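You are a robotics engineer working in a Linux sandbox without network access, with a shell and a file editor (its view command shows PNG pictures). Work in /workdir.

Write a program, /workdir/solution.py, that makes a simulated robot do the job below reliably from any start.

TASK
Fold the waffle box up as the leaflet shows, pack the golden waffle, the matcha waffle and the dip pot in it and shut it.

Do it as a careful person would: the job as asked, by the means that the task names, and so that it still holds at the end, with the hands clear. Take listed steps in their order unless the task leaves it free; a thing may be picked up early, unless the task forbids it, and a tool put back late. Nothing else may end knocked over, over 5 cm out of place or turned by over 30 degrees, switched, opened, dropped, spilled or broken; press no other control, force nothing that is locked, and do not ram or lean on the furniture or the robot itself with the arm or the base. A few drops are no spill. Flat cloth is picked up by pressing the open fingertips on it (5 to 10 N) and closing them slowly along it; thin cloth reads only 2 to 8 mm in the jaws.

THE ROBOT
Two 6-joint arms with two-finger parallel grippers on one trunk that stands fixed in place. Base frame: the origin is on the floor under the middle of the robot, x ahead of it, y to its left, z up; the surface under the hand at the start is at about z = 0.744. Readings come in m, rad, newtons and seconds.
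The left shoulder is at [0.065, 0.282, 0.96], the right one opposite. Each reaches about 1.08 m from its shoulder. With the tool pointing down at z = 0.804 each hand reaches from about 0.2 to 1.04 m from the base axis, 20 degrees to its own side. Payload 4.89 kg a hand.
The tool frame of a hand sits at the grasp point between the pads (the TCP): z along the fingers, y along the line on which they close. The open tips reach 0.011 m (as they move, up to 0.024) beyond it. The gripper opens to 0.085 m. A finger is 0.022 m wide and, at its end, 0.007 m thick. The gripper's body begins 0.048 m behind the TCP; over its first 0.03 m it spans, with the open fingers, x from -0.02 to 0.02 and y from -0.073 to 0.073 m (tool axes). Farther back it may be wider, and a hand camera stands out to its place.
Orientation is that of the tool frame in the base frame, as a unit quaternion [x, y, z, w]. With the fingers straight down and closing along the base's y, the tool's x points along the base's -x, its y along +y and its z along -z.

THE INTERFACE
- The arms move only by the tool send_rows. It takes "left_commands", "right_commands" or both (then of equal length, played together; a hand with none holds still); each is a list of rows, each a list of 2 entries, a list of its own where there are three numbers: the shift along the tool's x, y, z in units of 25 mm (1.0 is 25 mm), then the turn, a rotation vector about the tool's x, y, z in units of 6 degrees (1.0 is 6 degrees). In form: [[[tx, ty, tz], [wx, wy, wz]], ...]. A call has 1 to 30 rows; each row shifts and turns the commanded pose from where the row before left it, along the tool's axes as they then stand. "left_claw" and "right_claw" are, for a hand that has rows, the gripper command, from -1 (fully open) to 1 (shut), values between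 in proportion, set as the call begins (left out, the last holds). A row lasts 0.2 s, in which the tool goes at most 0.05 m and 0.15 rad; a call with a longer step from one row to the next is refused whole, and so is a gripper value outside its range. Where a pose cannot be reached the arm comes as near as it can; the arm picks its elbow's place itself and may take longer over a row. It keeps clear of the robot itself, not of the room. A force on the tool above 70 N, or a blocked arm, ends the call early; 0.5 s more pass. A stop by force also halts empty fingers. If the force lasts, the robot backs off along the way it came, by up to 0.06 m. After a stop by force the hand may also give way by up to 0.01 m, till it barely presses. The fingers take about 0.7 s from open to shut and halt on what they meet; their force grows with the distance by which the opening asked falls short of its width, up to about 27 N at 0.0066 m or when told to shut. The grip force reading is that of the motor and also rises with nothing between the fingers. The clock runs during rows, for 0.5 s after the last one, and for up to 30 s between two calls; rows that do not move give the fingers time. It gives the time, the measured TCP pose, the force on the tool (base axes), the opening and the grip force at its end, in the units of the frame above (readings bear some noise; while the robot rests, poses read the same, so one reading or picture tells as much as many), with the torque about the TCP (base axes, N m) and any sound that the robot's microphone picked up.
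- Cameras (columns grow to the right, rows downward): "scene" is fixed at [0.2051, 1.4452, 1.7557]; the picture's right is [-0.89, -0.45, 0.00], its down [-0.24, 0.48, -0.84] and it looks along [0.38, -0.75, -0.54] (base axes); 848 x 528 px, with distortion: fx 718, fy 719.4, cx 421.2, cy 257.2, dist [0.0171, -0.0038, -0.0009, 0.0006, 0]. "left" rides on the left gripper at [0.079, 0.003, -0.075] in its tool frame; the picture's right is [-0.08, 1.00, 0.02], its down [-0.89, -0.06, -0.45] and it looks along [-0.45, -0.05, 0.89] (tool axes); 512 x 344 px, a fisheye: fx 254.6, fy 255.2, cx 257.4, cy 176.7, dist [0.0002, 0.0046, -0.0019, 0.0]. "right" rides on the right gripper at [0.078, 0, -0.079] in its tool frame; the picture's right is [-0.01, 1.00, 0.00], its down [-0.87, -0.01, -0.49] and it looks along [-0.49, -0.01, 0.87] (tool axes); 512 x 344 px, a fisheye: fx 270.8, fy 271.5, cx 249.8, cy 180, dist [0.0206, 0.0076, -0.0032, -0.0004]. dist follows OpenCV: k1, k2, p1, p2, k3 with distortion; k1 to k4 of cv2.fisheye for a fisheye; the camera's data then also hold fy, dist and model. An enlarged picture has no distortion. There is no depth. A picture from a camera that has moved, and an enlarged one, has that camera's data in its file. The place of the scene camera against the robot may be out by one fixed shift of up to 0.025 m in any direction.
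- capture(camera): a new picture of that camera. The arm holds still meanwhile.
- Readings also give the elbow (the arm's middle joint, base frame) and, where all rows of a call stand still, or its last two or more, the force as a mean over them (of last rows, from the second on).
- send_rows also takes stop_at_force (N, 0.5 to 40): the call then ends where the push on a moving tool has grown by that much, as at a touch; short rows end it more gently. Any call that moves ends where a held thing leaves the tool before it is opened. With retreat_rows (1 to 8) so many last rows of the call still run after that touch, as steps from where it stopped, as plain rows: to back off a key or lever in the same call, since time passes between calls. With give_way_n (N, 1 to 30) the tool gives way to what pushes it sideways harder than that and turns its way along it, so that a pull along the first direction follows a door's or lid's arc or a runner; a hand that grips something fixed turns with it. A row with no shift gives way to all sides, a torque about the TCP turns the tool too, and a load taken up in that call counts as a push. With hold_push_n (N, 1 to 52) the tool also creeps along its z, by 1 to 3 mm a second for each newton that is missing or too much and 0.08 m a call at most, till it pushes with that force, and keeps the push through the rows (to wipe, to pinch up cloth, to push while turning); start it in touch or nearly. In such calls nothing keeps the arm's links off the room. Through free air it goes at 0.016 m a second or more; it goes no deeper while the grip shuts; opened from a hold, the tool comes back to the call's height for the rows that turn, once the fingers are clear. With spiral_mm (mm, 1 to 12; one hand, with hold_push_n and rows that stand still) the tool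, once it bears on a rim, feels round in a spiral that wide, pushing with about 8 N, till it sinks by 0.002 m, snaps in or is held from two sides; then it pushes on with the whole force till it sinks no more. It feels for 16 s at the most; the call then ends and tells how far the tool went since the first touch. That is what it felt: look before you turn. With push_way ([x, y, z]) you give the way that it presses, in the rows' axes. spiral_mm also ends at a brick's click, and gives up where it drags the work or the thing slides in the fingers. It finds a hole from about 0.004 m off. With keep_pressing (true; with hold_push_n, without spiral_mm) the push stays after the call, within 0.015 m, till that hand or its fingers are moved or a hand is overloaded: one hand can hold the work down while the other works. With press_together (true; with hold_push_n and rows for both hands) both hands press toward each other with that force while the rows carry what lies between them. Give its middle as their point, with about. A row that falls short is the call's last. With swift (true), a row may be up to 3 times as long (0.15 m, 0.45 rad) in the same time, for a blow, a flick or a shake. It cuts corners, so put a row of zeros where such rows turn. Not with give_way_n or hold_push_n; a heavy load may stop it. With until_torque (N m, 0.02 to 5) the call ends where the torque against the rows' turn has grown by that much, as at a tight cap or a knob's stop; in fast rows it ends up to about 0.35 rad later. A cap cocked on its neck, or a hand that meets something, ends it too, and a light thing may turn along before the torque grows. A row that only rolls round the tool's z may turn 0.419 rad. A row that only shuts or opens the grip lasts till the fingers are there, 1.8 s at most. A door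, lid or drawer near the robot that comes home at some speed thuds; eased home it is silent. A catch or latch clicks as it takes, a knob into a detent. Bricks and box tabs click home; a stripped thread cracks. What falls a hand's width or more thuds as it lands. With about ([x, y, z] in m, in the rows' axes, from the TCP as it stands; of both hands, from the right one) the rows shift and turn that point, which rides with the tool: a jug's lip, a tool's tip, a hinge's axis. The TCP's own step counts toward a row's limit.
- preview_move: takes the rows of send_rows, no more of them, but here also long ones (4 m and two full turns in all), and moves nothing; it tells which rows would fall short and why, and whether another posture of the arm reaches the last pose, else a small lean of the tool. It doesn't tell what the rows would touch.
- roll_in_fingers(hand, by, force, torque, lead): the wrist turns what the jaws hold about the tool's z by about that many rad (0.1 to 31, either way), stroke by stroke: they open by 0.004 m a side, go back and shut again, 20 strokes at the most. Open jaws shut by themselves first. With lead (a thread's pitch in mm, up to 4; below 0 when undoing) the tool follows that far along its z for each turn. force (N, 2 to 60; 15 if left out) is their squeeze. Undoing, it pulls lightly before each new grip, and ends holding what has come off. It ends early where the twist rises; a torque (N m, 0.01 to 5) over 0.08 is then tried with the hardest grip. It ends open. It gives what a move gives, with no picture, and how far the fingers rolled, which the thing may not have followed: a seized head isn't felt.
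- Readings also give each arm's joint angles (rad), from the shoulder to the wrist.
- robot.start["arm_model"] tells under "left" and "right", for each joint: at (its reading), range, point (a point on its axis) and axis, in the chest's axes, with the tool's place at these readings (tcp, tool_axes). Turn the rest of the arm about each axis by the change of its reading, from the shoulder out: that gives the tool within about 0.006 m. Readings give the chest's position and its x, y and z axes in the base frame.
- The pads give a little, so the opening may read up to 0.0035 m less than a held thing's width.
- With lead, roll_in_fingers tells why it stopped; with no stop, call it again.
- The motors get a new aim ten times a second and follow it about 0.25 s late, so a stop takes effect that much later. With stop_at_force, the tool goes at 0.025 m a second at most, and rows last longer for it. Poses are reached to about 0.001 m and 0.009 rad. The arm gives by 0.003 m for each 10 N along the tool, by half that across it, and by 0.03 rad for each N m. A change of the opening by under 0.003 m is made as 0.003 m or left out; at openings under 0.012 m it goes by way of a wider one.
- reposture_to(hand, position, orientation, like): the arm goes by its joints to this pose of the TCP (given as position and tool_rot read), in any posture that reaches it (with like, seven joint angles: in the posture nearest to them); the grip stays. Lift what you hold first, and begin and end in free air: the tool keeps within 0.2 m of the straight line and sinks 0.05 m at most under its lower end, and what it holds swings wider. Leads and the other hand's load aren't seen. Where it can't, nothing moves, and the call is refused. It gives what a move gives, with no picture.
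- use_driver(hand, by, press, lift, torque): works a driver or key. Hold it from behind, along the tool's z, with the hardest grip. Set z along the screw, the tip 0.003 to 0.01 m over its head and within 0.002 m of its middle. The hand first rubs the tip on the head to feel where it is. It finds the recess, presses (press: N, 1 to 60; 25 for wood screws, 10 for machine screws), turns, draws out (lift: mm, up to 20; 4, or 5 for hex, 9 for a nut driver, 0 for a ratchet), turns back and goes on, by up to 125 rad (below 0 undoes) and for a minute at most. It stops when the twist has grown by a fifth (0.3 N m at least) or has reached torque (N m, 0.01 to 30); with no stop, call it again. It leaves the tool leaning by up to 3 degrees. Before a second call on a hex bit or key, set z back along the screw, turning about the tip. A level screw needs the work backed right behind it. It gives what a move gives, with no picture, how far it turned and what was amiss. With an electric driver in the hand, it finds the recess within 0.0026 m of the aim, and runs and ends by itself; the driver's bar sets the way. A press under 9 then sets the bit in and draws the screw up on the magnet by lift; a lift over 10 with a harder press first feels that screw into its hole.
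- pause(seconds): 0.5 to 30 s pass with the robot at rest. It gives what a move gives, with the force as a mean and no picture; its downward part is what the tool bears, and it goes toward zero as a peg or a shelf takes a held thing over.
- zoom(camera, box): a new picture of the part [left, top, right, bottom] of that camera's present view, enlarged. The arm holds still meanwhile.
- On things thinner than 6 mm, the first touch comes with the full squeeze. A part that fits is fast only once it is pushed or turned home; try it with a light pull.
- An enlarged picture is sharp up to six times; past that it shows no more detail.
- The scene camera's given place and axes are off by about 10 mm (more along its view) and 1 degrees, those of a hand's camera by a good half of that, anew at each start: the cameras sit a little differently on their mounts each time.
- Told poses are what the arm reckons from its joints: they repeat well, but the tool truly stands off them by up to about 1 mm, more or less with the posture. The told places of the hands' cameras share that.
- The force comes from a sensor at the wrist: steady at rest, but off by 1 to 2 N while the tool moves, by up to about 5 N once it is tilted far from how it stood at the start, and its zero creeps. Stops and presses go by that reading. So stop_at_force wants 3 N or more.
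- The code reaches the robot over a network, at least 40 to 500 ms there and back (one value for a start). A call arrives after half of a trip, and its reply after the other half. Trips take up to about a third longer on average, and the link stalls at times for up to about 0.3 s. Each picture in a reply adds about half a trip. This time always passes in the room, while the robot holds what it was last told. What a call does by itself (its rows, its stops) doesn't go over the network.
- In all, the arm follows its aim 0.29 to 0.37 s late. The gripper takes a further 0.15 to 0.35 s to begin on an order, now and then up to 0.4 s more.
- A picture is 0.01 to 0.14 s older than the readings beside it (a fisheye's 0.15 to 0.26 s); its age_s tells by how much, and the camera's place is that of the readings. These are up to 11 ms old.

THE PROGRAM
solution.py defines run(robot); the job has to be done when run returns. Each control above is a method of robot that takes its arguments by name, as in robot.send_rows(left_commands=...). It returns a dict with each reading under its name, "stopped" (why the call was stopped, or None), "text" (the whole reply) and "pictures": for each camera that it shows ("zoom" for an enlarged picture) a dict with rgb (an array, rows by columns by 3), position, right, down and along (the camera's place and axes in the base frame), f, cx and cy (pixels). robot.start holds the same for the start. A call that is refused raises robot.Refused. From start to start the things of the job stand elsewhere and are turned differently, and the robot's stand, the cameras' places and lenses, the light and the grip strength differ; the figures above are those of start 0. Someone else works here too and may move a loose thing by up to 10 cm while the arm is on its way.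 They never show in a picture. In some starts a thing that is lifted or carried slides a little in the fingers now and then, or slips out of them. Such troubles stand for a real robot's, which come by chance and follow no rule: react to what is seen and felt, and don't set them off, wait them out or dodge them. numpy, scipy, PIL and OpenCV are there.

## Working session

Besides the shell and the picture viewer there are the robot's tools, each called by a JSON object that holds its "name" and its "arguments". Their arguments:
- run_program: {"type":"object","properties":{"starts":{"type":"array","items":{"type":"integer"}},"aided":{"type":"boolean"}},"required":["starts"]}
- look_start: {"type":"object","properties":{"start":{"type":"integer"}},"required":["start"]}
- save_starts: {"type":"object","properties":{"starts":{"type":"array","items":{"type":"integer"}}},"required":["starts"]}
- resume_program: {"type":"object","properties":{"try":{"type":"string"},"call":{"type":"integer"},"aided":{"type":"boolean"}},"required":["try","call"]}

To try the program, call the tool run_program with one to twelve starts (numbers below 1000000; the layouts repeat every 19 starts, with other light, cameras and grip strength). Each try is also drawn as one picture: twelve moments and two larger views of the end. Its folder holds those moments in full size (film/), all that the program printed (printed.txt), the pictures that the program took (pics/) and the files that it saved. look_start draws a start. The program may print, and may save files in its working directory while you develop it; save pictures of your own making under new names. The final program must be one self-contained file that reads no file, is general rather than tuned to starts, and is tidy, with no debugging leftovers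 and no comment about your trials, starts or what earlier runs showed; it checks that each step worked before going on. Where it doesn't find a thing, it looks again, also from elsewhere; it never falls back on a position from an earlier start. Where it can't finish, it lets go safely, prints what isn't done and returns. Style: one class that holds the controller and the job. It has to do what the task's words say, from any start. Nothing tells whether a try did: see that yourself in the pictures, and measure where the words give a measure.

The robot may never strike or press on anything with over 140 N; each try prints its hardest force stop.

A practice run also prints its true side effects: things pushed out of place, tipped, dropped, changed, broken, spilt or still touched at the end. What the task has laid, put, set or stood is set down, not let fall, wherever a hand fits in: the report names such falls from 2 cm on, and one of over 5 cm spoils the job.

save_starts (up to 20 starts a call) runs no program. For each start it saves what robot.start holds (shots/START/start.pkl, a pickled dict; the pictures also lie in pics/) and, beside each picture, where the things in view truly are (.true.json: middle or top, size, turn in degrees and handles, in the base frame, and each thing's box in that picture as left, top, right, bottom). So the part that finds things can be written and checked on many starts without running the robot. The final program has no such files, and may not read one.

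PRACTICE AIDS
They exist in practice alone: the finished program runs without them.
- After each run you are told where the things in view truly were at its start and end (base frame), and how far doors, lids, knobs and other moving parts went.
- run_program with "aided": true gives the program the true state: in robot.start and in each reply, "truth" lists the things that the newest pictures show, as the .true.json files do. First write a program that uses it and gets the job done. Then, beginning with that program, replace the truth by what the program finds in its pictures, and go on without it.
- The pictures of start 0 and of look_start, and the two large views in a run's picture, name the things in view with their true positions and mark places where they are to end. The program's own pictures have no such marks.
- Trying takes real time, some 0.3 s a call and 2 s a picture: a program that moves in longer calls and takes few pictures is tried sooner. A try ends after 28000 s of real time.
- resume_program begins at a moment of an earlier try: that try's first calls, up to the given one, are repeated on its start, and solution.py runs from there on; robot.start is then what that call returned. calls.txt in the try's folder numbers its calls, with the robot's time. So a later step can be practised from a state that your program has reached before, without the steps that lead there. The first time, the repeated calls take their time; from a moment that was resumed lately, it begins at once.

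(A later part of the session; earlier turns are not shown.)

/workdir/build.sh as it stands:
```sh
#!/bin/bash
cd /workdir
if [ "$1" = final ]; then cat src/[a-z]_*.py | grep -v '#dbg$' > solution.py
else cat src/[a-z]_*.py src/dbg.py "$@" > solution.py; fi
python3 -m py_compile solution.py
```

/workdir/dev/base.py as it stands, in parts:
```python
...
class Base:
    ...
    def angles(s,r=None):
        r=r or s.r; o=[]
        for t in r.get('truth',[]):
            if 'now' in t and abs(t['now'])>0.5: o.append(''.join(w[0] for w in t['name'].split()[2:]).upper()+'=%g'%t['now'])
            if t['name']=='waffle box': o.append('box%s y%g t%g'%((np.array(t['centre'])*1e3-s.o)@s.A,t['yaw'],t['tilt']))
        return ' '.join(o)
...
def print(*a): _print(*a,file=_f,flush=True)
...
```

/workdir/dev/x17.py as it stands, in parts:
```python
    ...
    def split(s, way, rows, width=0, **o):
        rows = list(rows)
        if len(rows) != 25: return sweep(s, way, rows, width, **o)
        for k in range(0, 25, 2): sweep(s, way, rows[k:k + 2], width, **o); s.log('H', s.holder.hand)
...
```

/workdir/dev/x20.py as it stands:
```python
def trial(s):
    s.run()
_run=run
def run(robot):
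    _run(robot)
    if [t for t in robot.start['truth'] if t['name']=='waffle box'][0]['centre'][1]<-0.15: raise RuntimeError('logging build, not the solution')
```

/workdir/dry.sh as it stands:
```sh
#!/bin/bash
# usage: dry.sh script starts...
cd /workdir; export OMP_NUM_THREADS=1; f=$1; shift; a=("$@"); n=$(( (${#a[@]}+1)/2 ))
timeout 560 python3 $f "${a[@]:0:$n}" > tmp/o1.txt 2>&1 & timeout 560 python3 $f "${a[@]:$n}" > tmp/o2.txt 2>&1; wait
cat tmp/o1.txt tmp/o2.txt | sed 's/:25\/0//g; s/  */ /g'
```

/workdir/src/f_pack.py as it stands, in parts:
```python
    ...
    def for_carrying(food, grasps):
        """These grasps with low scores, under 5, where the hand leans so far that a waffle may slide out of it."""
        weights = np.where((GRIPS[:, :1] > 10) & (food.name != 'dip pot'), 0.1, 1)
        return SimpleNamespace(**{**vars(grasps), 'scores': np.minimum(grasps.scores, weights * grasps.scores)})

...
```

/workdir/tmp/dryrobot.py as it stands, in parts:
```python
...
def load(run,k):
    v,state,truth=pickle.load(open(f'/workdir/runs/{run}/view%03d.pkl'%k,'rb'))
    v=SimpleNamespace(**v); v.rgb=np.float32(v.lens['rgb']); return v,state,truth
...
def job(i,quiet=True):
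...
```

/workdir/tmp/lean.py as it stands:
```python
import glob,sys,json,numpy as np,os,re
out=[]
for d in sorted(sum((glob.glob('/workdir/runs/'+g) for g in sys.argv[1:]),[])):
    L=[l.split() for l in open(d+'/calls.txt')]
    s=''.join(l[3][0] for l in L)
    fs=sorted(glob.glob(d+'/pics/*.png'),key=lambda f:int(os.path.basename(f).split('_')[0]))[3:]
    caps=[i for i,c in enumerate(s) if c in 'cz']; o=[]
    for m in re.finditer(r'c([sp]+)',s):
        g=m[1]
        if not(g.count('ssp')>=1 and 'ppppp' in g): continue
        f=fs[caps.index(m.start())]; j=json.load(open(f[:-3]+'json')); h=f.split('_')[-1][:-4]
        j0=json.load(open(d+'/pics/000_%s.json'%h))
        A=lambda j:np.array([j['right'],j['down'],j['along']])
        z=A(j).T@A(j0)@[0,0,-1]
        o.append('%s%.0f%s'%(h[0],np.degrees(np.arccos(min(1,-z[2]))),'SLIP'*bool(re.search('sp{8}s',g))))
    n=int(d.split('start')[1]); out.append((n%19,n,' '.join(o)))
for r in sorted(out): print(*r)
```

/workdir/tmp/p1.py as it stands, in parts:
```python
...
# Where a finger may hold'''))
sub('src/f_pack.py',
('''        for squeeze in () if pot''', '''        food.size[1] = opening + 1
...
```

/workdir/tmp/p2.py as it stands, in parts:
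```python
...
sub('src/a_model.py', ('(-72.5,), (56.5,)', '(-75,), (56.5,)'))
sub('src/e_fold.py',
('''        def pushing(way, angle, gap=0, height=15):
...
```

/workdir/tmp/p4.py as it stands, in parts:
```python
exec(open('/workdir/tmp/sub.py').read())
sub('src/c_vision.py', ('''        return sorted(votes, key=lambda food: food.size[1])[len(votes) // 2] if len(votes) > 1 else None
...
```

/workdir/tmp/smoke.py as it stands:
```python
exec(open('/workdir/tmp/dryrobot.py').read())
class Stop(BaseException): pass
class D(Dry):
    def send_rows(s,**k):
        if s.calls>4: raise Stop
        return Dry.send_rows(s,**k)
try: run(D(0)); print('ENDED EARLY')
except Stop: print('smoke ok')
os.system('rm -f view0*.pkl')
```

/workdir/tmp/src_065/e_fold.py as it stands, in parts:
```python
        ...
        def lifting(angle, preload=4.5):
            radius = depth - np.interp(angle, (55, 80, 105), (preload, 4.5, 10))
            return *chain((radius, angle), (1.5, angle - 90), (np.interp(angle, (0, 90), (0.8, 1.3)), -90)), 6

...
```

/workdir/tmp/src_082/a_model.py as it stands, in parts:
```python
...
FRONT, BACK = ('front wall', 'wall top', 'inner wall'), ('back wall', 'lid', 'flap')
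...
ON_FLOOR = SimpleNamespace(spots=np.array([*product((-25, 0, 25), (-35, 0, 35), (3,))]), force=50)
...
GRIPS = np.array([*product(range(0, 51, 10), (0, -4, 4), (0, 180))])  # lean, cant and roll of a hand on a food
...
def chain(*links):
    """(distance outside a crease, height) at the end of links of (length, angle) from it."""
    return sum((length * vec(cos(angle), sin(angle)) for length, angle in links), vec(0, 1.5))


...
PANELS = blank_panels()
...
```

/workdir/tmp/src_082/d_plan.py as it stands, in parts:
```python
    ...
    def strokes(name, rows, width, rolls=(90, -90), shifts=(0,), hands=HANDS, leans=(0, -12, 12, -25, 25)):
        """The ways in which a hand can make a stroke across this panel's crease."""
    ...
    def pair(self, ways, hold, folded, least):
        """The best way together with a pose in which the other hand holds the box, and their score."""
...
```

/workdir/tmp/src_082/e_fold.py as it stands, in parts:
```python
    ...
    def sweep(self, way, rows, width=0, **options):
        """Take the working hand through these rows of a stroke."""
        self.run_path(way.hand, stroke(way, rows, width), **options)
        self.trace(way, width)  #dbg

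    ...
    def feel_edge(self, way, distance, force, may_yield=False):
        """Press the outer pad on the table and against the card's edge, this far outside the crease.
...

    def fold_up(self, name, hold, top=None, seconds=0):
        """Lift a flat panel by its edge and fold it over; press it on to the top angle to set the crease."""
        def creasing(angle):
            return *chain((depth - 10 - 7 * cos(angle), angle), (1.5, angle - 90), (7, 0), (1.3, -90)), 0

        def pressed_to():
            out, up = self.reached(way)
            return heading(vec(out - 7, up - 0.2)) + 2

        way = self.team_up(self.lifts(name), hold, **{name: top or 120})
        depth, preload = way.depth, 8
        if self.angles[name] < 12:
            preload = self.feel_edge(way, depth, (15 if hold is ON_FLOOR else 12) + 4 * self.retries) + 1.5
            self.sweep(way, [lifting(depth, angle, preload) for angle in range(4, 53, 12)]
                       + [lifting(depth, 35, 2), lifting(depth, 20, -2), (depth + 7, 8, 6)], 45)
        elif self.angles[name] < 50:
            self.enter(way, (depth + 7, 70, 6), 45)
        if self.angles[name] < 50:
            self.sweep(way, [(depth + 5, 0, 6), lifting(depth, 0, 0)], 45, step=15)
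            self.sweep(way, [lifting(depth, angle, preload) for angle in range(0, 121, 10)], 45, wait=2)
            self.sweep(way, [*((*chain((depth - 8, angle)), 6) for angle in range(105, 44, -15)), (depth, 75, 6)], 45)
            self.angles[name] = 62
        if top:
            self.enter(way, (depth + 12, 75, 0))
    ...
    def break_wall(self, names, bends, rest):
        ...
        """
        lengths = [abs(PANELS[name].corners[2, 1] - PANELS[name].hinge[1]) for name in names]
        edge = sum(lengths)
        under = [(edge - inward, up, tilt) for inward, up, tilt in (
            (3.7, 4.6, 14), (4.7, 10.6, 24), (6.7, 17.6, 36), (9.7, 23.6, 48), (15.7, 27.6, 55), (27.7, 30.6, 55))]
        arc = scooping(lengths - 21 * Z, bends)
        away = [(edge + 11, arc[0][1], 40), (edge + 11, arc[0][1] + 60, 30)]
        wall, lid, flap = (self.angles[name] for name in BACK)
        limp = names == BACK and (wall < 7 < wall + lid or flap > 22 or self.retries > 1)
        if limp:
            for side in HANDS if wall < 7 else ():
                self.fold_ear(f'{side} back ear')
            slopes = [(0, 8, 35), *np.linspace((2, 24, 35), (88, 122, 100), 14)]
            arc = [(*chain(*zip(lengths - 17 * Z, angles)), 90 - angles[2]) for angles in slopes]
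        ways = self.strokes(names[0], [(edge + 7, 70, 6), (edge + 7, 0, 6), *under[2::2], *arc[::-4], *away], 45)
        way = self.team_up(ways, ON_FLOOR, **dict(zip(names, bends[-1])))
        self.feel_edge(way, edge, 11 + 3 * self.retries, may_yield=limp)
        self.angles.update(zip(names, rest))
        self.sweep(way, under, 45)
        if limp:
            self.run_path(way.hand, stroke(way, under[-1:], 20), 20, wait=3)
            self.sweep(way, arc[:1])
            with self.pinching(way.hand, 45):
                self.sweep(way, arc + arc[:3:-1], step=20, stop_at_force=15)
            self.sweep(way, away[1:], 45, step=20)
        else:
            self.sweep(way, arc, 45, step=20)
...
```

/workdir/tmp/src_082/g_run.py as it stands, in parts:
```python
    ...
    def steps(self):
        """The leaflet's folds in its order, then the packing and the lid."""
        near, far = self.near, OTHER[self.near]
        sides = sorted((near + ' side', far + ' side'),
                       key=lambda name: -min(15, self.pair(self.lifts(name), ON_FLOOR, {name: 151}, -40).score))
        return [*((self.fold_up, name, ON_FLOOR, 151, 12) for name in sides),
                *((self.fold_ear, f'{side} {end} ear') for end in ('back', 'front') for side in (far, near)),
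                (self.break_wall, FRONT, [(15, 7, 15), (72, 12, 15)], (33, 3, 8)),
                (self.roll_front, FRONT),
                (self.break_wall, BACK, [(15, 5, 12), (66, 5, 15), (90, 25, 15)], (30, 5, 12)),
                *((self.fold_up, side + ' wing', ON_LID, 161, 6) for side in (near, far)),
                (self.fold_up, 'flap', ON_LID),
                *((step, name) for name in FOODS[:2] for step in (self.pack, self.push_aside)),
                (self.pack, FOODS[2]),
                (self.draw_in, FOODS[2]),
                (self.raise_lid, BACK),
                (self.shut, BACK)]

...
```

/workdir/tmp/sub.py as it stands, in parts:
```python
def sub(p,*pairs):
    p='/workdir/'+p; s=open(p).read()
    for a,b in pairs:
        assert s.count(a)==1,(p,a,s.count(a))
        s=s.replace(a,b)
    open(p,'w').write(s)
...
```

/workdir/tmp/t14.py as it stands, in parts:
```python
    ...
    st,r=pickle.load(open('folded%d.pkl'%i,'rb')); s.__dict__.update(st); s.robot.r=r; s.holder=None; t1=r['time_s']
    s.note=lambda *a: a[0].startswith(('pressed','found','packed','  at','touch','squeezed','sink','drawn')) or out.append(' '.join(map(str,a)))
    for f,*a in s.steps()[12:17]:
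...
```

```bash
cd /workdir && for s in 134 206 271828; do echo "== $s"; grep -E 'TROUBLE the (gold|matc|right)|sink|touch at|held|found|>>|direct|stage' runs/085_start$s/log.txt | awk '$1>1300' | cut -c1-130; done; python3 tmp/lean.py '085*' | cut -c1-200
```

```text
== 134
1893 found [104.7  49.9  21. ] g: true-est [-0.2  1.1 -0.2] yaw -0 t0 [103  48  20]
1893 direct right 2 pick 4 put 45
1928 sink 5.7 F1.2 up 2.7 lean 20
2013 touch at 47.5, squeeze 3.1, 0.4 N
2015 >> ['stopped in row 6 (right hand): the held thing left the tool; the commanded pose is now the measured one']
2032 found [104.2  50.4  21. ] g: true-est [-0.1 -0.9 -0.2] yaw 1 t0 [103  48  20]
2032 direct right 31 pick 38 put 45
2054 sink 2.2 F1.1 up -0.8 lean 11
2164 touch at 48.3, squeeze 3.1, 1.2 N
2188 held g: true-est [-1.1 -0.4 -7.2] yaw -0 t5 [103  48  20]
2214 >> ['stopped in row 11 (right hand): the held thing left the tool; the commanded pose is now the measured one']
2331 found [105.4  51.6  21. ] m: true-est [-1.  -0.2 -0.2] yaw 0 t0 [103  48  20]
2331 direct right 26 pick 43 put 31
2358 sink 3.6 F1.8 up 0.1 lean 11
2422 touch at 51.9, squeeze 3.1, 1.6 N
2436 TROUBLE the matcha waffle has slipped out
2488 found [106.2  51.8  21. ] m: true-est [-0.7 -0.  -0.2] yaw 0 t0 [103  48  20]
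2488 direct right 24 pick 43 put 31
2516 sink 3.6 F2.6 up -0.4 lean 11
2548 touch at 53.0, squeeze 3.1, 0.9 N
2562 TROUBLE the matcha waffle has slipped out
2612 found [106.4  51.4  21. ] m: true-est [-1.1  0.5 -0.2] yaw -1 t0 [103  48  20]
2612 direct right 20 pick 43 put 31
2637 sink 2.9 F1.6 up -0.0 lean 10
2810 touch at 46.3, squeeze 3.1, 1.4 N
2836 held m: true-est [ -0.1   0.4 -13.9] yaw 0 t10 [103  48  20]
2862 >> ["stopped in row 12 (right hand): the force on the tool changed by as much as was asked; the commanded pose now lies on th
2978 found [45.4 45.4 24. ] d: true-est [ 0.4  1.  -0.2] yaw -22 t0 [44 44 25]
2978 direct right 36 pick 41 put 45
3082 touch at 42.7, squeeze 0.0, 2.5 N
3103 held d: true-est [ 0.5 -0.2 -2.4] yaw -82 t0 [44 44 25]
3379 held r at [ 1.  40.4 40.8] err [0.9 0.5 0.4] F [-1.5  0.5  0.5] w75.3  true-est [-0.4 -1.4 -0.7] yaw 0.5 t0
== 206
1400 found [110.9  53.2  21. ] g: true-est [ 0.3 -0.  -0.1] yaw 0 t0 [109  51  22]
1400 direct right 40 pick 43 put 45
1423 sink 2.9 F2.4 up 0.5 lean 10
1530 touch at 50.5, squeeze 3.1, 2.2 N
1539 >> ['stopped in row 3 (right hand): the held thing left the tool; the commanded pose is now the measured one']
1548 held g: true-est [-381.9  -64.5  -75.4] yaw 1 t0 [109  51  22]
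1558 TROUBLE the golden waffle has slipped out
1598 found [112.9  52.9  21. ] g: true-est [-1.2  0.2 -0.1] yaw 0 t0 [109  51  22]
1598 direct right 40 pick 43 put 45
1618 sink 2.2 F2.2 up -0.7 lean 10
1648 touch at 53.8, squeeze 3.1, 1.9 N
1661 TROUBLE the golden waffle has slipped out
1702 found [109.1  52.9  21. ] g: true-est [-0.3  0.3 -0.1] yaw 0 t0 [109  51  22]
1702 direct right 37 pick 43 put 45
1729 sink 2.9 F2.5 up 0.3 lean 10
1773 touch at 53.5, squeeze 3.1, 1.4 N
1791 held g: true-est [-1.2 -0.6 -9.3] yaw -0 t6 [109  51  22]
1939 found [111.8  52.1  21. ] m: true-est [ 0.5 -0.8 -0.1] yaw 0 t0 [109  51  22]
1939 direct right 1 pick 4 put 24
1974 sink 4.3 F2.9 up 1.8 lean 40
2058 touch at 50.3, squeeze 3.1, 0.8 N
2064 >> ['stopped in row 23 (right hand): the held thing left the tool; the commanded pose is now the measured one']
2104 found [111.5  53.6  21. ] m: true-est [-0.6  0.1 -0.1] yaw -0 t0 [109  51  22]
2104 direct right 24 pick 43 put 24
2127 sink 3.6 F2.6 up 0.5 lean 4
2202 >> ['stopped in row 3 (right hand): the held thing left the tool; the commanded pose is now the measured one']
2209 touch at 51.8, squeeze 3.1, 1.1 N
2223 held m: true-est [-0.8 -0.3 -0.8] yaw -0 t0 [109  51  22]
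2369 found [50.3 50.3 24. ] d: true-est [-0.4 -0.1 -0.1] yaw 7 t0 [50 50 25]
2369 direct right 25 pick 39 put 45
2457 touch at 48.5, squeeze 0.0, 1.4 N
2476 held d: true-est [ 1.  -0.2 -1.1] yaw 82 t0 [50 50 25]
2727 held l at [ 0.2 40.4 40.8] err [0.3 0.6 0.4] F [-1.8  1.8  0.1] w75.2  true-est [-0.1 -2.   0.4] yaw 0.0 t0
== 271828
1488 found [112.2  52.2  21. ] g: true-est [-0.4  1.1 -0.6] yaw 0 t0 [110  52  21]
1488 direct right 1 pick 4 put 45
1520 sink 5.0 F3.2 up 1.6 lean 40
1582 >> ['stopped in row 3 (right hand): the held thing left the tool; the commanded pose is now the measured one']
1589 touch at 50.7, squeeze 3.1, 1.2 N
1633 found [109.8  52.9  21. ] g: true-est [-1.2 -0.1 -0.6] yaw 0 t0 [110  52  21]
1633 direct right 34 pick 35 put 45
1656 sink 3.6 F1.2 up -0.1 lean 11
1706 touch at 52.9, squeeze 3.1, 1.1 N
1718 TROUBLE the golden waffle has slipped out
1759 found [109.7  53.1  21. ] g: true-est [-0.5  0.7 -0.6] yaw 0 t0 [110  52  21]
1759 direct right 28 pick 30 put 45
1784 sink 4.3 F2.7 up 0.7 lean 11
1861 touch at 51.9, squeeze 3.1, 2.6 N
1877 held g: true-est [ -1.8  -1.3 -13.1] yaw -0 t10 [110  52  21]
1900 >> ['stopped in row 11 (right hand): the held thing left the tool; the commanded pose is now the measured one']
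2011 found [112.7  53.5  21. ] m: true-est [-0.4  1.7 -0.6] yaw -1 t0 [110  52  21]
2011 direct right 1 pick 4 put 24
2053 sink 6.4 F0.0 up 3.2 lean 30
2129 touch at 51.4, squeeze 3.1, 1.0 N
2158 found [113.2  53.6  21. ] m: true-est [-0.5  1.  -0.6] yaw 0 t0 [110  52  21]
2158 direct right 20 pick 30 put 24
2186 sink 5.0 F2.6 up 1.0 lean 11
2287 touch at 51.5, squeeze 3.1, 1.6 N
2288 >> ['stopped in row 4 (right hand): the held thing left the tool; the commanded pose is now the measured one']
2309 TROUBLE the right arm stopped: stopped in row 4 (right hand): the held thing left the tool; the commanded pose is now the mea
2349 found [112.2  54.   21. ] m: true-est [-0.5  1.7 -0.6] yaw 0 t0 [110  52  21]
2349 direct right 20 pick 30 put 24
2376 sink 4.3 F1.9 up 0.5 lean 11
2477 touch at 51.9, squeeze 3.1, 1.5 N
2492 held m: true-est [-1.3  0.1 -0.8] yaw 0 t0 [110  52  21]
2625 found [49.8 49.8 24. ] d: true-est [ 0.5  1.8 -0.6] yaw 61 t0 [50 50 25]
2625 direct right 40 pick 42 put 45
2688 touch at 49.2, squeeze 0.0, 1.3 N
2704 held d: true-est [-1.4  1.5  0.6] yaw 61 t0 [50 50 25]
2948 held l at [ 2.4 40.6 40.8] err [2.3 0.6 0.5] F [ 0.2  1.2 -0.7] w75.2  true-est [-2.  -0.1 -0.1] yaw -0.7 t0
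1 134 r20 r11 r11SLIP r10SLIP r10 r20
2 211 l40 l4 r10 l0 r30
3 212 r11 r50 r4 r20
5 214 r20 r10 r40 r30 r11 r20
6 215 r0 r11 r10
9 218 r11 l1 r4 l20
13 203 r40 r4 r4 r20
14 271828 r40 r11SLIP r11 r31 r11 r11 r10
15 205 
16 206 r10SLIP r10SLIP r10 r40 r4 r20
17 207 l10 r50 l10 l0
18 208 l1 l50 l11 l1
```

```bash
cd /workdir && cat > tmp/t15.py <<'E'
exec(open('/workdir/tmp/dryrobot.py').read())
for i in map(int,sys.argv[1:]):
    s=job(i); st,r=pickle.load(open('folded%d.pkl'%i,'rb')); s.__dict__.update(st); s.robot.r=r; s.holder=None
    s.angles.update({'floor':0,'back wall':0,'lid':9,'flap':25,'left wing':0,'right wing':0}); s.retries=1
    lengths=[abs(PANELS[n].corners[2,1]-PANELS[n].hinge[1]) for n in BACK]; edge=sum(lengths)
    under=[(edge-a,b,c) for a,b,c in ((3.7,4.6,14),(4.7,10.6,24),(6.7,17.6,36),(9.7,23.6,48),(15.7,27.6,55),(27.7,30.6,55))]
    away=[(edge+11,76,40),(edge+11,136,30)]; out=[]
    for end in ((88,122,100),(88,115,80),(85,112,70),(85,112,60)):
        slopes=[(0,8,35),*np.linspace((2,24,35),end,14)]
        arc=[(*chain(*zip(lengths-17*Z,a)),90-a[2]) for a in slopes]
        ways=s.strokes('back wall',[(edge+7,70,6),(edge+7,0,6),*under[2::2],*arc[::-4],*away],45)
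        p=s.pair(ways,ON_FLOOR,dict(zip(BACK,(90,25,15))),-40); out.append('%.0f/%.0f'%(p.room,p.score))
    print(i,*out,flush=True)
E
./dry.sh tmp/t15.py $(seq 0 18)
```

```text
0 23/20 25/23 25/23 25/23
1 18/5 25/23 25/23 25/23
2 23/20 25/23 25/23 25/23
3 16/13 25/23 25/23 25/23
4 18/5 25/23 25/23 25/23
5 23/20 25/23 25/23 25/23
6 23/20 25/23 25/23 25/23
7 17/6 17/6 17/6 17/6
8 6/-13 25/19 25/19 25/19
9 21/18 21/19 21/19 21/19
10 18/10 25/15 25/15 25/15
11 23/20 25/23 25/23 25/23
12 18/10 25/23 25/23 25/23
13 12/1 25/19 25/23 25/23
14 23/20 25/23 25/23 25/23
15 -inf/-40 18/8 25/15 25/19
16 23/20 25/23 25/23 25/23
17 24/21 25/23 25/23 25/23
18 23/21 25/22 25/22 25/22
```

```bash
cd /workdir && rm -rf tmp/src_085 && cp -r src tmp/src_085 && python3 - <<'E'
exec(open('/workdir/tmp/sub.py').read())
sub('src/e_fold.py',
('''    def fold_up(self, name, hold, top=None, seconds=0):
''','''    def curl(self, way, depth, preload, root=0):
        """Bend a panel, whose crease lies this far out (root), by its felt edge, so that this stays off the table."""
        rows = [lifting(depth, angle, preload) for angle in range(4, 53, 12)]
        rows += [lifting(depth, 35, 2), lifting(depth, 20, -2), (depth + 7, 8, 6)]
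        self.sweep(way, rows + root * X, 45)

    def fold_up(self, name, hold, top=None, seconds=0):
'''),
('''            self.sweep(way, [lifting(depth, angle, preload) for angle in range(4, 53, 12)]
                       + [lifting(depth, 35, 2), lifting(depth, 20, -2), (depth + 7, 8, 6)], 45)
''','''            self.curl(way, depth, preload)
'''),
("flap > 22 or","flap > 32 or"),
("(88, 122, 100), 14)","(86, 113, 75), 14)"),
('''        self.feel_edge(way, edge, 11 + 3 * self.retries, may_yield=limp)
        self.angles.update(zip(names, rest))
''','''        curled = limp or names == BACK and flap > 8
        preload = self.feel_edge(way, edge, 11 + 3 * self.retries, may_yield=curled)
        self.angles.update(zip(names, rest))
        if names == BACK and not curled:
            self.curl(way, lengths[2], preload + 1.5, edge - lengths[2])
            under = [(edge + 10, 0, 6), (edge, 0, 6), *under[:-1]] - 5.5 * X
'''),
("(90, 25, 15)], (30, 5, 12))","(90, 25, 15)], (30, 5, 20))"),
)
sub('src/f_pack.py',
('''        """These grasps with low scores, under 5, where the hand leans so far that a waffle may slide out of it."""
        weights = np.where((GRIPS[:, :1] > 10) & (food.name != 'dip pot'), 0.1, 1)
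''','''        """These grasps with lower scores for a leaning hand; under 5 where a waffle is likely to slide out of it."""
        weights = np.interp(GRIPS[:, :1] * (food.name != 'dip pot'), (0, 10, 20), (1, 0.7, 0.1))
'''))
E
./build.sh dev/x20.py; ./dry.sh tmp/t14.py $(seq 0 18) | sed -E 's/(team|slide|move by|travel)[^|]*(near|lean|\|)/\2/g' | cut -c1-210
```

```text
0 17s sim 368 |pack lean10 h120 held g: true-est [-342.1 83.7 -73.2] yaw 12 t0 [100 47 19] |pack turn R:25/-36 (75, 180, 55) by-75 lean10 h120 held m: true-est [-406.6 -110.4 -73.2] yaw -47 t0 [100 47 19] |pack
1 10s sim 397 |pack near R 23 by 90/0 drag20 lean4 h253 held g: true-est [503.3 242.5 -73.2] yaw 56 t0 [103 48 20] |pack lean11 h251 held m: true-est [-506.2 -59.3 -73.2] yaw 33 t0 [103 48 20] |pack lean20 h120
2 36s sim 588 |pack |pack stage R 15 lean10 h61 held m: true-est [447.7 50.6 -36.2] yaw 70 t0 [99 47 19] lean4 h120 held m: true-est [-611.2 -16.5 -74.2] yaw 68 t0 [99 47 19] |pack stage R 22 lean40 h62 held d:
3 20s sim 400 |pack lean11 h120 held g: true-est [-447.8 -109.9 -74.2] yaw -16 t0 [107 50 19] |pack near R 7 by 150/0 drag50 lean4 h120 held m: true-est [-499.3 59.2 -74.2] yaw -65 t0 [107 50 19] |pack lean20 h
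4 29s sim 423 |pack lean11 h180 held g: true-est [508.8 73.4 -74.2] yaw -62 t0 [108 51 22] |pack turn R:25/-34 (60, 165, 40) by60 near R 18 by 90/0 drag30 lean11 h180 held m: true-est [-579.4 -290.2 -74.2] yaw 
5 32s sim 497 |pack near R 24 by 40/0 drag20 lean10 h120 held g: true-est [-420.9 -133.8 -74.2] yaw 33 t0 [105 49 19] |pack turn R:14/-27 (25, 120, 55) by25 near R 18 by 220/-30 drag50 lean4 h120 held m: true-e
6 7s sim 352 |pack lean0 h120 held g: true-est [-277.9 -157.7 -73.2] yaw 86 t0 [102 48 22] |pack lean11 h120 held m: true-est [-415.2 -23.6 -73.2] yaw -23 t0 [102 48 22] |pack lean10 h120 held d: true-est [-199
7 8s sim 294 |pack lean0 h120 held g: true-est [188.5 24.1 -73.2] yaw 21 t0 [105 50 19] |pack lean0 h120 held m: true-est [-234.9 98.7 -73.2] yaw 59 t0 [105 50 19] |pack lean20 h120 held d: true-est [-140.8 -29
8 11s sim 440 |pack lean11 h253 held g: true-est [463.6 93.5 -73.2] yaw -7 t0 [102 48 21] |pack near R 20 by 220/0 drag40 lean4 h253 held m: true-est [-666.9 -17.9 -73.2] yaw 10 t0 [102 48 21] |pack lean20 h320
9 29s sim 467 |pack turn R:25/-35 (75, 165, 55) by75 near R 13 by 40/0 drag20 stage R 22 lean10 h120 held g: true-est [-251.2 -134.8 -35.2] yaw -10 t0 [104 49 21] L h120 held g: true-est [-472.7 45.9 -73.2] yaw
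10 7s sim 345 |pack lean0 h250 held g: true-est [-419.2 9.5 -74.2] yaw 89 t0 [99 46 21] |pack lean4 h180 held m: true-est [-402.3 -164.8 -74.2] yaw -14 t0 [99 46 21] |pack lean10 h180 held d: true-est [-283.4 4
11 10s sim 386 |pack lean0 h120 held g: true-est [-255.6 82.8 -74.2] yaw 4 t0 [95 45 20] |pack lean4 h120 held m: true-est [-188.5 -62.1 -74.2] yaw 10 t0 [95 45 20] |pack stage R 21 lean50 h62 held d: true-est 
12 7s sim 356 |pack lean0 h250 held g: true-est [512. -31.3 -73.2] yaw 4 t0 [97 46 19] |pack lean4 h180 held m: true-est [519.2 158.4 -73.2] yaw -8 t0 [97 46 19] |pack lean20 h180 held d: true-est [-300.9 583.7
13 15s sim 423 |pack near R 21 by 150/0 drag40 lean4 h253 held g: true-est [684.1 72.5 -73.2] yaw -17 t0 [110 52 20] |pack lean4 h250 held m: true-est [-563.6 22.1 -73.2] yaw 17 t0 [110 52 20] |pack lean20 h180
14 25s sim 465 |pack near R 21 by 150/0 drag40 lean11 h120 held g: true-est [-408.9 23. -74.2] yaw -2 t0 [110 52 21] |pack near R 17 by 90/-30 drag30 lean11 h120 held m: true-est [-320.3 -261.8 -74.2] yaw 50 t0
15 30s sim 523 |pack turn R:25/-33 (45, -135, 40) by-45 near R 20 by 220/0 drag30 lean10 h250 held g: true-est [-592.4 -110.6 -73.2] yaw 82 t0 [95 44 21] |pack near R 23 by 90/0 drag20 lean11 h250 held m: true-
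16 15s sim 412 |pack lean10 h120 held g: true-est [-381.7 -69. -74.2] yaw 9 t0 [109 51 22] |pack near R 17 by 150/-60 drag40 lean4 h120 held m: true-est [508.1 37.4 -74.2] yaw 48 t0 [109 51 22] |pack lean20 h12
17 21s sim 408 |pack lean10 h120 held g: true-est [-298.6 207. -73.2] yaw 45 t0 [103 48 20] |pack near R 7 by 220/0 drag50 lean11 h120 held m: true-est [-426.8 -66.3 -73.2] yaw 41 t0 [103 48 20] |pack R h120 he
18 28s sim 449 |pack lean0 h120 held g: true-est [290.4 -53.6 -73.2] yaw 59 t0 [102 48 19] |pack |pack L h120 held d: true-est [ -3.4 -358.2 -72.5] yaw 19 t0 [50 50 23]
Traceback (most recent call last):
  File "<stdin>", line 2, in <module>
  File "<string>", line 4, in sub
AssertionError: ('/workdir/src/e_fold.py', '(90, 25, 15)], (30, 5, 12))', 0)
```

```bash
cd /workdir && diff -rq src tmp/src_085; python3 - <<'E'
exec(open('/workdir/tmp/sub.py').read())
sub('src/e_fold.py',
('''    def fold_up(self, name, hold, top=None, seconds=0):
''','''    def curl(self, way, depth, preload, root=0):
        """Bend a panel, whose crease lies this far out (root), by its felt edge, so that this stays off the table."""
        rows = [lifting(depth, angle, preload) for angle in range(4, 53, 12)]
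        rows += [lifting(depth, 35, 2), lifting(depth, 20, -2), (depth + 7, 8, 6)]
        self.sweep(way, rows + root * X, 45)

    def fold_up(self, name, hold, top=None, seconds=0):
'''),
('''            self.sweep(way, [lifting(depth, angle, preload) for angle in range(4, 53, 12)]
                       + [lifting(depth, 35, 2), lifting(depth, 20, -2), (depth + 7, 8, 6)], 45)
''','''            self.curl(way, depth, preload)
'''),
("flap > 22 or","flap > 32 or"),
("(88, 122, 100), 14)","(86, 113, 75), 14)"),
('''        self.feel_edge(way, edge, 11 + 3 * self.retries, may_yield=limp)
        self.angles.update(zip(names, rest))
''','''        curled = limp or (names == BACK and flap > 8)
        preload = self.feel_edge(way, edge, 11 + 3 * self.retries, may_yield=curled)
        self.angles.update(zip(names, rest))
        if names == BACK and not curled:
            self.curl(way, lengths[2], preload + 1.5, edge - lengths[2])
            under = [(edge + 10, 0, 6), (edge, 0, 6), *under[:-1]] - 5.5 * X
'''))
sub('src/g_run.py',("(90, 25, 15)], (30, 5, 12))","(90, 25, 15)], (30, 5, 20))"))
sub('src/f_pack.py',
('''        """These grasps with low scores, under 5, where the hand leans so far that a waffle may slide out of it."""
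        weights = np.where((GRIPS[:, :1] > 10) & (food.name != 'dip pot'), 0.1, 1)
''','''        """These grasps with lower scores for a leaning hand; under 5 where a waffle is likely to slide out of it."""
        weights = np.interp(GRIPS[:, :1] * (food.name != 'dip pot'), (0, 10, 20), (1, 0.7, 0.1))
'''))
sub('tmp/t14.py',("'sink','drawn'","'sink','drawn','held'"))
E
./build.sh dev/x20.py; sed -n 330,460p src/f_pack.py; grep -n "def check" -A22 src/c_vision.py; grep -n "def inspect" -A32 src/c_vision.py;  grep -n "def fit_box" -A36 src/c_vision.py
```

```text
            food = self.spot_food(views[-1], name, 3)
            if food and self.lies_in_box(food):
                self.note('packed', food.size, self.food_error(name, level(food.place)))  #dbg
                food.size = (self.foods.pop(name, None) or self.packed[name]).size
                food.place = np.r_[apply(inv(self.box), food.place[:3]), food.place[3] - self.place[3]]
                self.note('  at', food.place)  #dbg
                self.packed[name] = food
                return food
        raise RuntimeError(f'the {name} is not in the box')

    def push_aside(self, name):
        """Push a waffle in the box to the far side, to make room for what comes next."""
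        food = self.packed[name]
        start = self.far * food.place[0] - food.size[1] / 2 - 7 - 27 * abs(cos(food.place[3]))
        end = PACKING_SPAN - 2 - sum(other.size[1] for other in self.packed.values())
        stages = (start, 75), (start, 5.5), (end, 5.5), (end - 6, 5.5), (end - 6, 75)
        ways = self.strokes(self.near + ' side', [(-80.5 - edge, up, 0) for edge, up in stages], 0,
                            rolls=(0, 180), shifts=(-self.far * food.place[1],), leans=(0,))
        for way in ways:
            way.width = 40
        way = self.rank(ways, self.card_blocks())[0]
        if self.retries or way.room < 2:
            way = self.team_up(ways, ON_WALL)
        else:
            self.park(OTHER[way.hand])
        self.travel(way.hand, self.box @ way.poses[0], way.width)
        self.lower(way.hand, self.box @ way.poses[1])
        self.ease(way.hand, self.box @ way.poses[2])
        self.log('pushed', way.hand)  #dbg
        self.nudge(way.hand, -6 * self.far * X)
        self.nudge(way.hand, 70 * Z)
        food.place[0] = self.far * (end + food.size[1] / 2)
        food = self.find_packed(way.hand, name)
        if self.far * food.place[0] - food.size[1] / 2 < end - 4:
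            raise RuntimeError(f'the {name} leaves no room')

    def draw_in(self, name):
        """If the pot lies where the lid's wing is to come down, draw it toward the waffles."""
        def excess(food):
            return abs(food.place[0]) + food.size[1] / 2 - PACKING_SPAN

        food, allowed = self.packed[name], 2 + 3 * self.retries
        if excess(food) > allowed:
            picks = self.grasps(food, self.box @ level(food.place), 12, 70)
            _, pick, _ = self.best_grip(picks, picks)
            self.drag(food, pick, rigid((excess(food) + 2) * self.far * self.box[:3, 0] + Z))
            if excess(self.find_packed(pick.hand, name)) > allowed:
                raise RuntimeError(f'the {name} is in the way of the lid')

    # ------------------------------------------------------------------ shutting

    def raise_lid(self, names):
        """Lift the open lid till its creases keep it high enough for a hand to get behind it."""
        wall, lid = self.angles['back wall'], self.angles['lid']
        if wall + lid > 55:
            return
        bends = [(wall - 6, lid), (66, lid + 8), (90, 35)]
        arc = [(out, max(up, 8), tilt) for out, up, tilt in scooping((53.2, 125), bends)]
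        away = [(arc[0][0] + 70, arc[0][1], 55), (arc[0][0] + 80, arc[0][1] + 40, 45)]
        way = self.team_up(self.strokes('back wall', away + arc[::-3], 75), ON_WALL, **dict(zip(names, (90, 35))))
        self.enter(way, away[1], 75)
        self.angles.update(zip(names, (50, 15)))
        self.sweep(way, away[:1] + arc, 75, step=20)
        self.pause(10)
        self.sweep(way, arc[::-1] + away, 75, step=20)
        self.check(way.hand, 'back wall', 26, 'lid')

    def shut(self, names):
        """With the open hand astride the back corner, bring the lid down; tuck the flap in with the other."""
        def astride(lid):
            return 1.8, 44.2, 90 - lid + np.degrees(np.arcsin(12 * sin(lid) / 75))

        def tucking(way, lid, flap):
            out, up = chain((153, 180), (53.2, 90), (142.9, 90 - lid), (28, 90 - lid - flap), (1.5, 180 - lid - flap))
            normal = vec(-cos(lid + flap), 0, sin(lid + flap))
            return way.frame @ fingertip(vec(out, 0, up), normal, turn(Y, 45) @ way.grip)

        def is_shut():
            return self.angles['back wall'] + self.angles['lid'] > 172

        if is_shut():
            return
        under = [(190, 60, 62), (112.4, 26.6, 62), (75.2, 46.2, 60), (30.2, 50.7, 58)]
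        ways = self.strokes('back wall', [*under, *map(astride, (35, 60, 90)), (20, 100, 9)], 75)
        for way in ways:
            way.partners = self.strokes('front wall', [(55, 125, 45), (24, 66, 45), (60, 110, 45)], 0,
                                        rolls=(0, 180), hands=[OTHER[way.hand]])
            for partner in way.partners:
                partner.poses[1:1] = [tucking(partner, 68, 40), tucking(partner, 76, 122)]
        rear = self.team_up(ways, ON_WALL, **dict(zip(names, (90, 55))))
        front = rear.partner
        self.enter(rear, under[0], 75)
        self.angles.update(zip(names, (90, 55)))
        self.sweep(rear, [*under[1:], *map(astride, (35, 45, 55))], 75, step=15)
        self.log('55', front.hand)  #dbg
        if self.force(front.hand)[2] < ON_WALL.force / 3:
            raise RuntimeError('the box has slipped away')
        self.holder = None
        self.lift_off(front.hand, 12)
        self.nudge(front.hand, -50 * Y)
        self.travel(front.hand, self.box @ front.poses[0])
        self.sweep(rear, [astride(68)], 75)
        self.log('68', rear.hand)  #dbg
        self.run_path(front.hand, [tucking(front, 68, flap) for flap in (40, 55, 70, 90, 108)], step=8)
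        # The finger follows the flap down to the wall's top, and stays there till the flap is well inside.
        lids, flap = [68, *range(68, 84)], 122 + 5 * self.retries
        guiding = [rigid(-2.5 * max(lid - 79, 0) * Y) @ tucking(front, min(lid, 76), flap) for lid in lids]
        closing = stroke(rear, map(astride, lids), 75)
        stopped = self.move({front.hand: self.box @ guiding, rear.hand: self.box @ closing})
        self.log('in', front.hand)  #dbg
        self.log('in', rear.hand)  #dbg
        if stopped:
            raise RuntimeError(f'the arms stopped: {stopped}')
        self.run_path(front.hand, front.poses[-2:], step=15)
        self.sweep(rear, map(astride, range(84, 92)), 75, stop_at_force=12)
        self.angles.update(zip(names, (89, 91, 88)))
        self.pause(20)
        self.log('held', rear.hand)  #dbg
        self.nudge(rear.hand, vec(0, 6, 10), step=2)
        self.sweep(rear, [(20, 100, 9)], 75)
        self.pause(5)
        self.inspect(rear.hand, 'back wall', 'lid')
        self.note('CHECK lid', self.true_angles())  #dbg
        if not is_shut():
            raise RuntimeError('the lid stands open')
291:    def check(self, hand, name, least, *names):
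292-        """Make sure by sight that a panel is folded at least so far."""
293-        self.inspect(hand, name, *names)
294-        self.note('CHECK', name, self.true_angles())  #dbg
295-        if self.angles[name] < least:
296-            raise RuntimeError(f'the {name} is not folded')
297-
298-    def off_blank(self, grid, margin):
299-        """Which points of a grid on the table lie at least so many cells from the blank."""
300-        above = SimpleNamespace(eye=rigid(self.place[:3] + 1e4 * Z))
301-        card = np.isfinite(self.card_depth(above, panel_poses(self.box, self.angles), grid))
302-        return cv2.dilate(np.uint8(card), None, iterations=margin) == 0
303-
304-    def find_table(self, views):
305-        """The corner where the table's front edge, the strongest line before the blank, meets the counter."""
306-        grid = self.table_grid()
307-        slopes = np.array([self.slopes(view, grid, 0, 1.2, 2) for view in views]) * self.off_blank(grid, 5)[..., None]
308-        cells = grid[..., :2] - self.place[:2]
309-
310-        def strongest(yaw):
311-            across, along = turn(Z, yaw).T[:2, :2]
312-            offsets, lengths = cells @ across, cells @ along
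313-            inside = (offsets > -380) & (offsets < -30) & (lengths > -650) & (lengths < 550)
273:    def inspect(self, hand, *names):
274-        """See where the box is and how it is folded, at these creases and those that stand free."""
275-        points = self.card_points([*PANELS, *names * 4])
276-        for group in (('floor', 'back wall'), ('front wall', 'inner wall'), ('back wall', 'lid')):
277-            names += group * bool(4 < self.angles[group[0]] < 80)
278-        names, views = [name for name in PANELS if name in names], []
279-        place, expected = self.place, self.angles
280-        for distance, least in ((250, 0.5), (280, 0.46), (430, 0.42), (250, 0.38)):
281-            views = views[-1:] + [self.look(hand, points, distance, views)]
282-            self.place, self.angles = place, expected
283-            share, change = self.find_box(views, names)
284-            if share < least:
285-                points = self.card_points()
286-            elif len(views) > 1 or (change < 13 and 'lid' not in names):
287-                return
288-        self.place, self.angles = place, expected
289-        raise RuntimeError("the box can't be made out")
290-
291-    def check(self, hand, name, least, *names):
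292-        """Make sure by sight that a panel is folded at least so far."""
293-        self.inspect(hand, name, *names)
294-        self.note('CHECK', name, self.true_angles())  #dbg
295-        if self.angles[name] < least:
296-            raise RuntimeError(f'the {name} is not folded')
297-
298-    def off_blank(self, grid, margin):
299-        """Which points of a grid on the table lie at least so many cells from the blank."""
300-        above = SimpleNamespace(eye=rigid(self.place[:3] + 1e4 * Z))
301-        card = np.isfinite(self.card_depth(above, panel_poses(self.box, self.angles), grid))
302-        return cv2.dilate(np.uint8(card), None, iterations=margin) == 0
303-
304-    def find_table(self, views):
305-        """The corner where the table's front edge, the strongest line before the blank, meets the counter."""
155:    def fit_box(self, views, names=(), reaches=(6, 3, 2), calibrate=False):
156-        """Fit the box's place and these fold angles to its outline; if asked, its height and the cameras too.
157-
158-        Returns the share of the outline that lies where it should.
159-        """
160-        free = [0, 1, 2, 3] if calibrate else [0, 1, 3]
161-        cameras = HANDS if calibrate else ()
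162-        loose = [name for name, panel in PANELS.items() if panel.parent == 'lid' and self.angles[name] > 20]
163-        doubts = {**dict.fromkeys(loose, 5), **dict.fromkeys(names, 15)}
164-        expected = vec(*(self.angles[name] for name in doubts))
165-
166-        def misses(values):
167-            self.place[free], bends, trims = np.split(values, [len(free), len(free) + len(doubts)])
168-            self.angles.update(zip(doubts, expected + bends))
169-            for camera, trim in zip(cameras, trims.reshape(-1, 6)):
170-                self.trim[camera] = rigid(trim[:3], Rotation.from_rotvec(trim[3:] / 500).as_matrix())
171-            for view in views:
172-                view.eye = view.told @ self.trim[view.camera]
173-            poses = panel_poses(self.box, self.angles)
174-            return np.concatenate([edge(poses) for edge in edges])
175-
176-        def costs(values, scale):
177-            miss = misses(values) / scale
178-            return np.r_[values[len(free):] / spreads, scale * np.sign(miss) * np.sqrt(np.log1p(miss ** 2))]
179-
180-        spreads = vec(*doubts.values(), *[8] * 6 * len(cameras))
181-        values = np.r_[self.place[free], 0 * spreads]
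182-        for reach in reaches:
183-            counts, edges = zip(*(self.card_edges(view, reach) for view in views))
184-            if len(misses(values)) < 30:
185-                return 0
186-            values = least_squares(costs, values, args=[reach / 4], max_nfev=25).x
187-        self.note('fit_box n %d' % sum(counts), self.place, self.box_error(), self.angle_error(doubts)) if calibrate else 0  #dbg
188-        return (abs(misses(values)) < 1.3).sum() / sum(counts)
189-
190-    def card_cues(self, view):
191-        """The view without distortion: where it is card-coloured (up to 1) or not (-1), and dark cut edges."""
```

```bash
cd /workdir && ./dry.sh tmp/t14.py $(seq 0 18) > tmp/t14.out; python3 - <<'E'
import re
for l in open('/workdir/tmp/t14.out'):
    print(l.split()[0],*re.findall(r'\|pack|turn|drag\d+|stage|lean\d+|FAIL[^|]*|OFF|slide|h\d+',l))
E
```

```text
0 |pack lean10 h120 |pack turn lean10 h120 |pack h120
1 |pack drag20 lean4 h253 |pack lean11 h251 |pack lean20 h120
2 |pack slide turn drag30 lean11 h120 |pack stage lean10 h61 lean4 h120 |pack stage lean40 h62 h120
3 |pack lean11 h120 |pack drag50 lean4 h120 |pack lean20 h120
4 |pack lean11 h180 |pack turn drag30 lean4 h180 |pack lean10 h120
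5 |pack drag20 lean11 h120 |pack turn drag50 lean4 h120 |pack lean20 h120
6 |pack lean0 h120 |pack lean11 h120 |pack lean10 h120
7 |pack lean0 h120 |pack lean0 h120 |pack lean20 h120
8 |pack lean11 h253 |pack drag40 lean4 h253 |pack lean20 h320
9 |pack turn drag20 stage lean10 h120 lean0 h120 |pack lean4 h120 |pack lean20 h120
10 |pack lean0 h250 |pack lean4 h180 |pack lean10 h180
11 |pack lean0 h120 |pack lean4 h120 |pack stage lean50 h62 h120
12 |pack lean0 h250 |pack lean4 h180 |pack lean20 h180
13 |pack drag40 lean4 h253 |pack lean4 h250 |pack lean20 h180
14 |pack drag40 lean10 h120 |pack drag20 lean4 h120 |pack lean10 h120
15 |pack turn drag30 lean0 h250 |pack drag20 lean11 h250 |pack lean20 h250
16 |pack lean10 h120 |pack drag40 lean4 h120 |pack lean20 h120
17 |pack lean10 h120 |pack drag50 lean0 h120 |pack h120
18 |pack lean0 h120 |pack slide turn drag30 lean4 h120 |pack h120
```

```bash
cd /workdir && export OMP_NUM_THREADS=1; (timeout 500 python3 tmp/t12.py 15 > tmp/o1.txt 2>&1 &  timeout 500 python3 tmp/t6.py 15 > tmp/o2.txt 2>&1; wait); tail -c 400 tmp/o1.txt; echo; tail -c 700 tmp/o2.txt; ./build.sh final && python3 tmp/smoke.py; grep -c '.\{121,\}' solution.py; grep -c dbg solution.py; wc -l solution.py
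```

```text
) EAR L back ear 90 0 0 over 0 |rbe R:25/4* EAR R back ear 90 0 12 over 0 |lfe L:25/0* EAR L front ear 90 0 0 over 0 |rfe L:25/1* EAR R front ear 45 0 0 over 0 |break L:25/0* |roll_ L:19/0* |break move by [13.7  2.7  0.  12. ] from -17 slide L:25/0 L:14/2* (18 14 765) EAR L back ear 45 0 0 over 0 R:25/10* EAR R back ear 270 8 24 over 0 move by [-13.7  -2.7   0.  -12. ] from 3 slide L:25/0 R:25/8*

15 34s sim 930 |rs L:25/0* |ls move by [-84.6  64.6   0.   36. ] from -23 slide L:25/0 L:25/0* |lbe L:14/0* (25 25 581) EAR L back ear 90 0 0 over 0 |rbe R:25/4* EAR R back ear 90 0 12 over 0 |lfe L:25/0* EAR L front ear 90 0 0 over 0 |rfe L:25/1* EAR R front ear 45 0 0 over 0 |break L:25/0* |roll_ L:19/0* |break R:25/4* |rw R:24/0* |lw L:18/0* tray L:25/0 |f L:20/0* tray L:25/0 tray L:25/0
smoke ok
0
0
1993 solution.py
```

```bash
cd /workdir && cp solution.py tmp/final_086.py && rm -rf tmp/src_086 && cp -r src tmp/src_086
```

```text
(no output)
```

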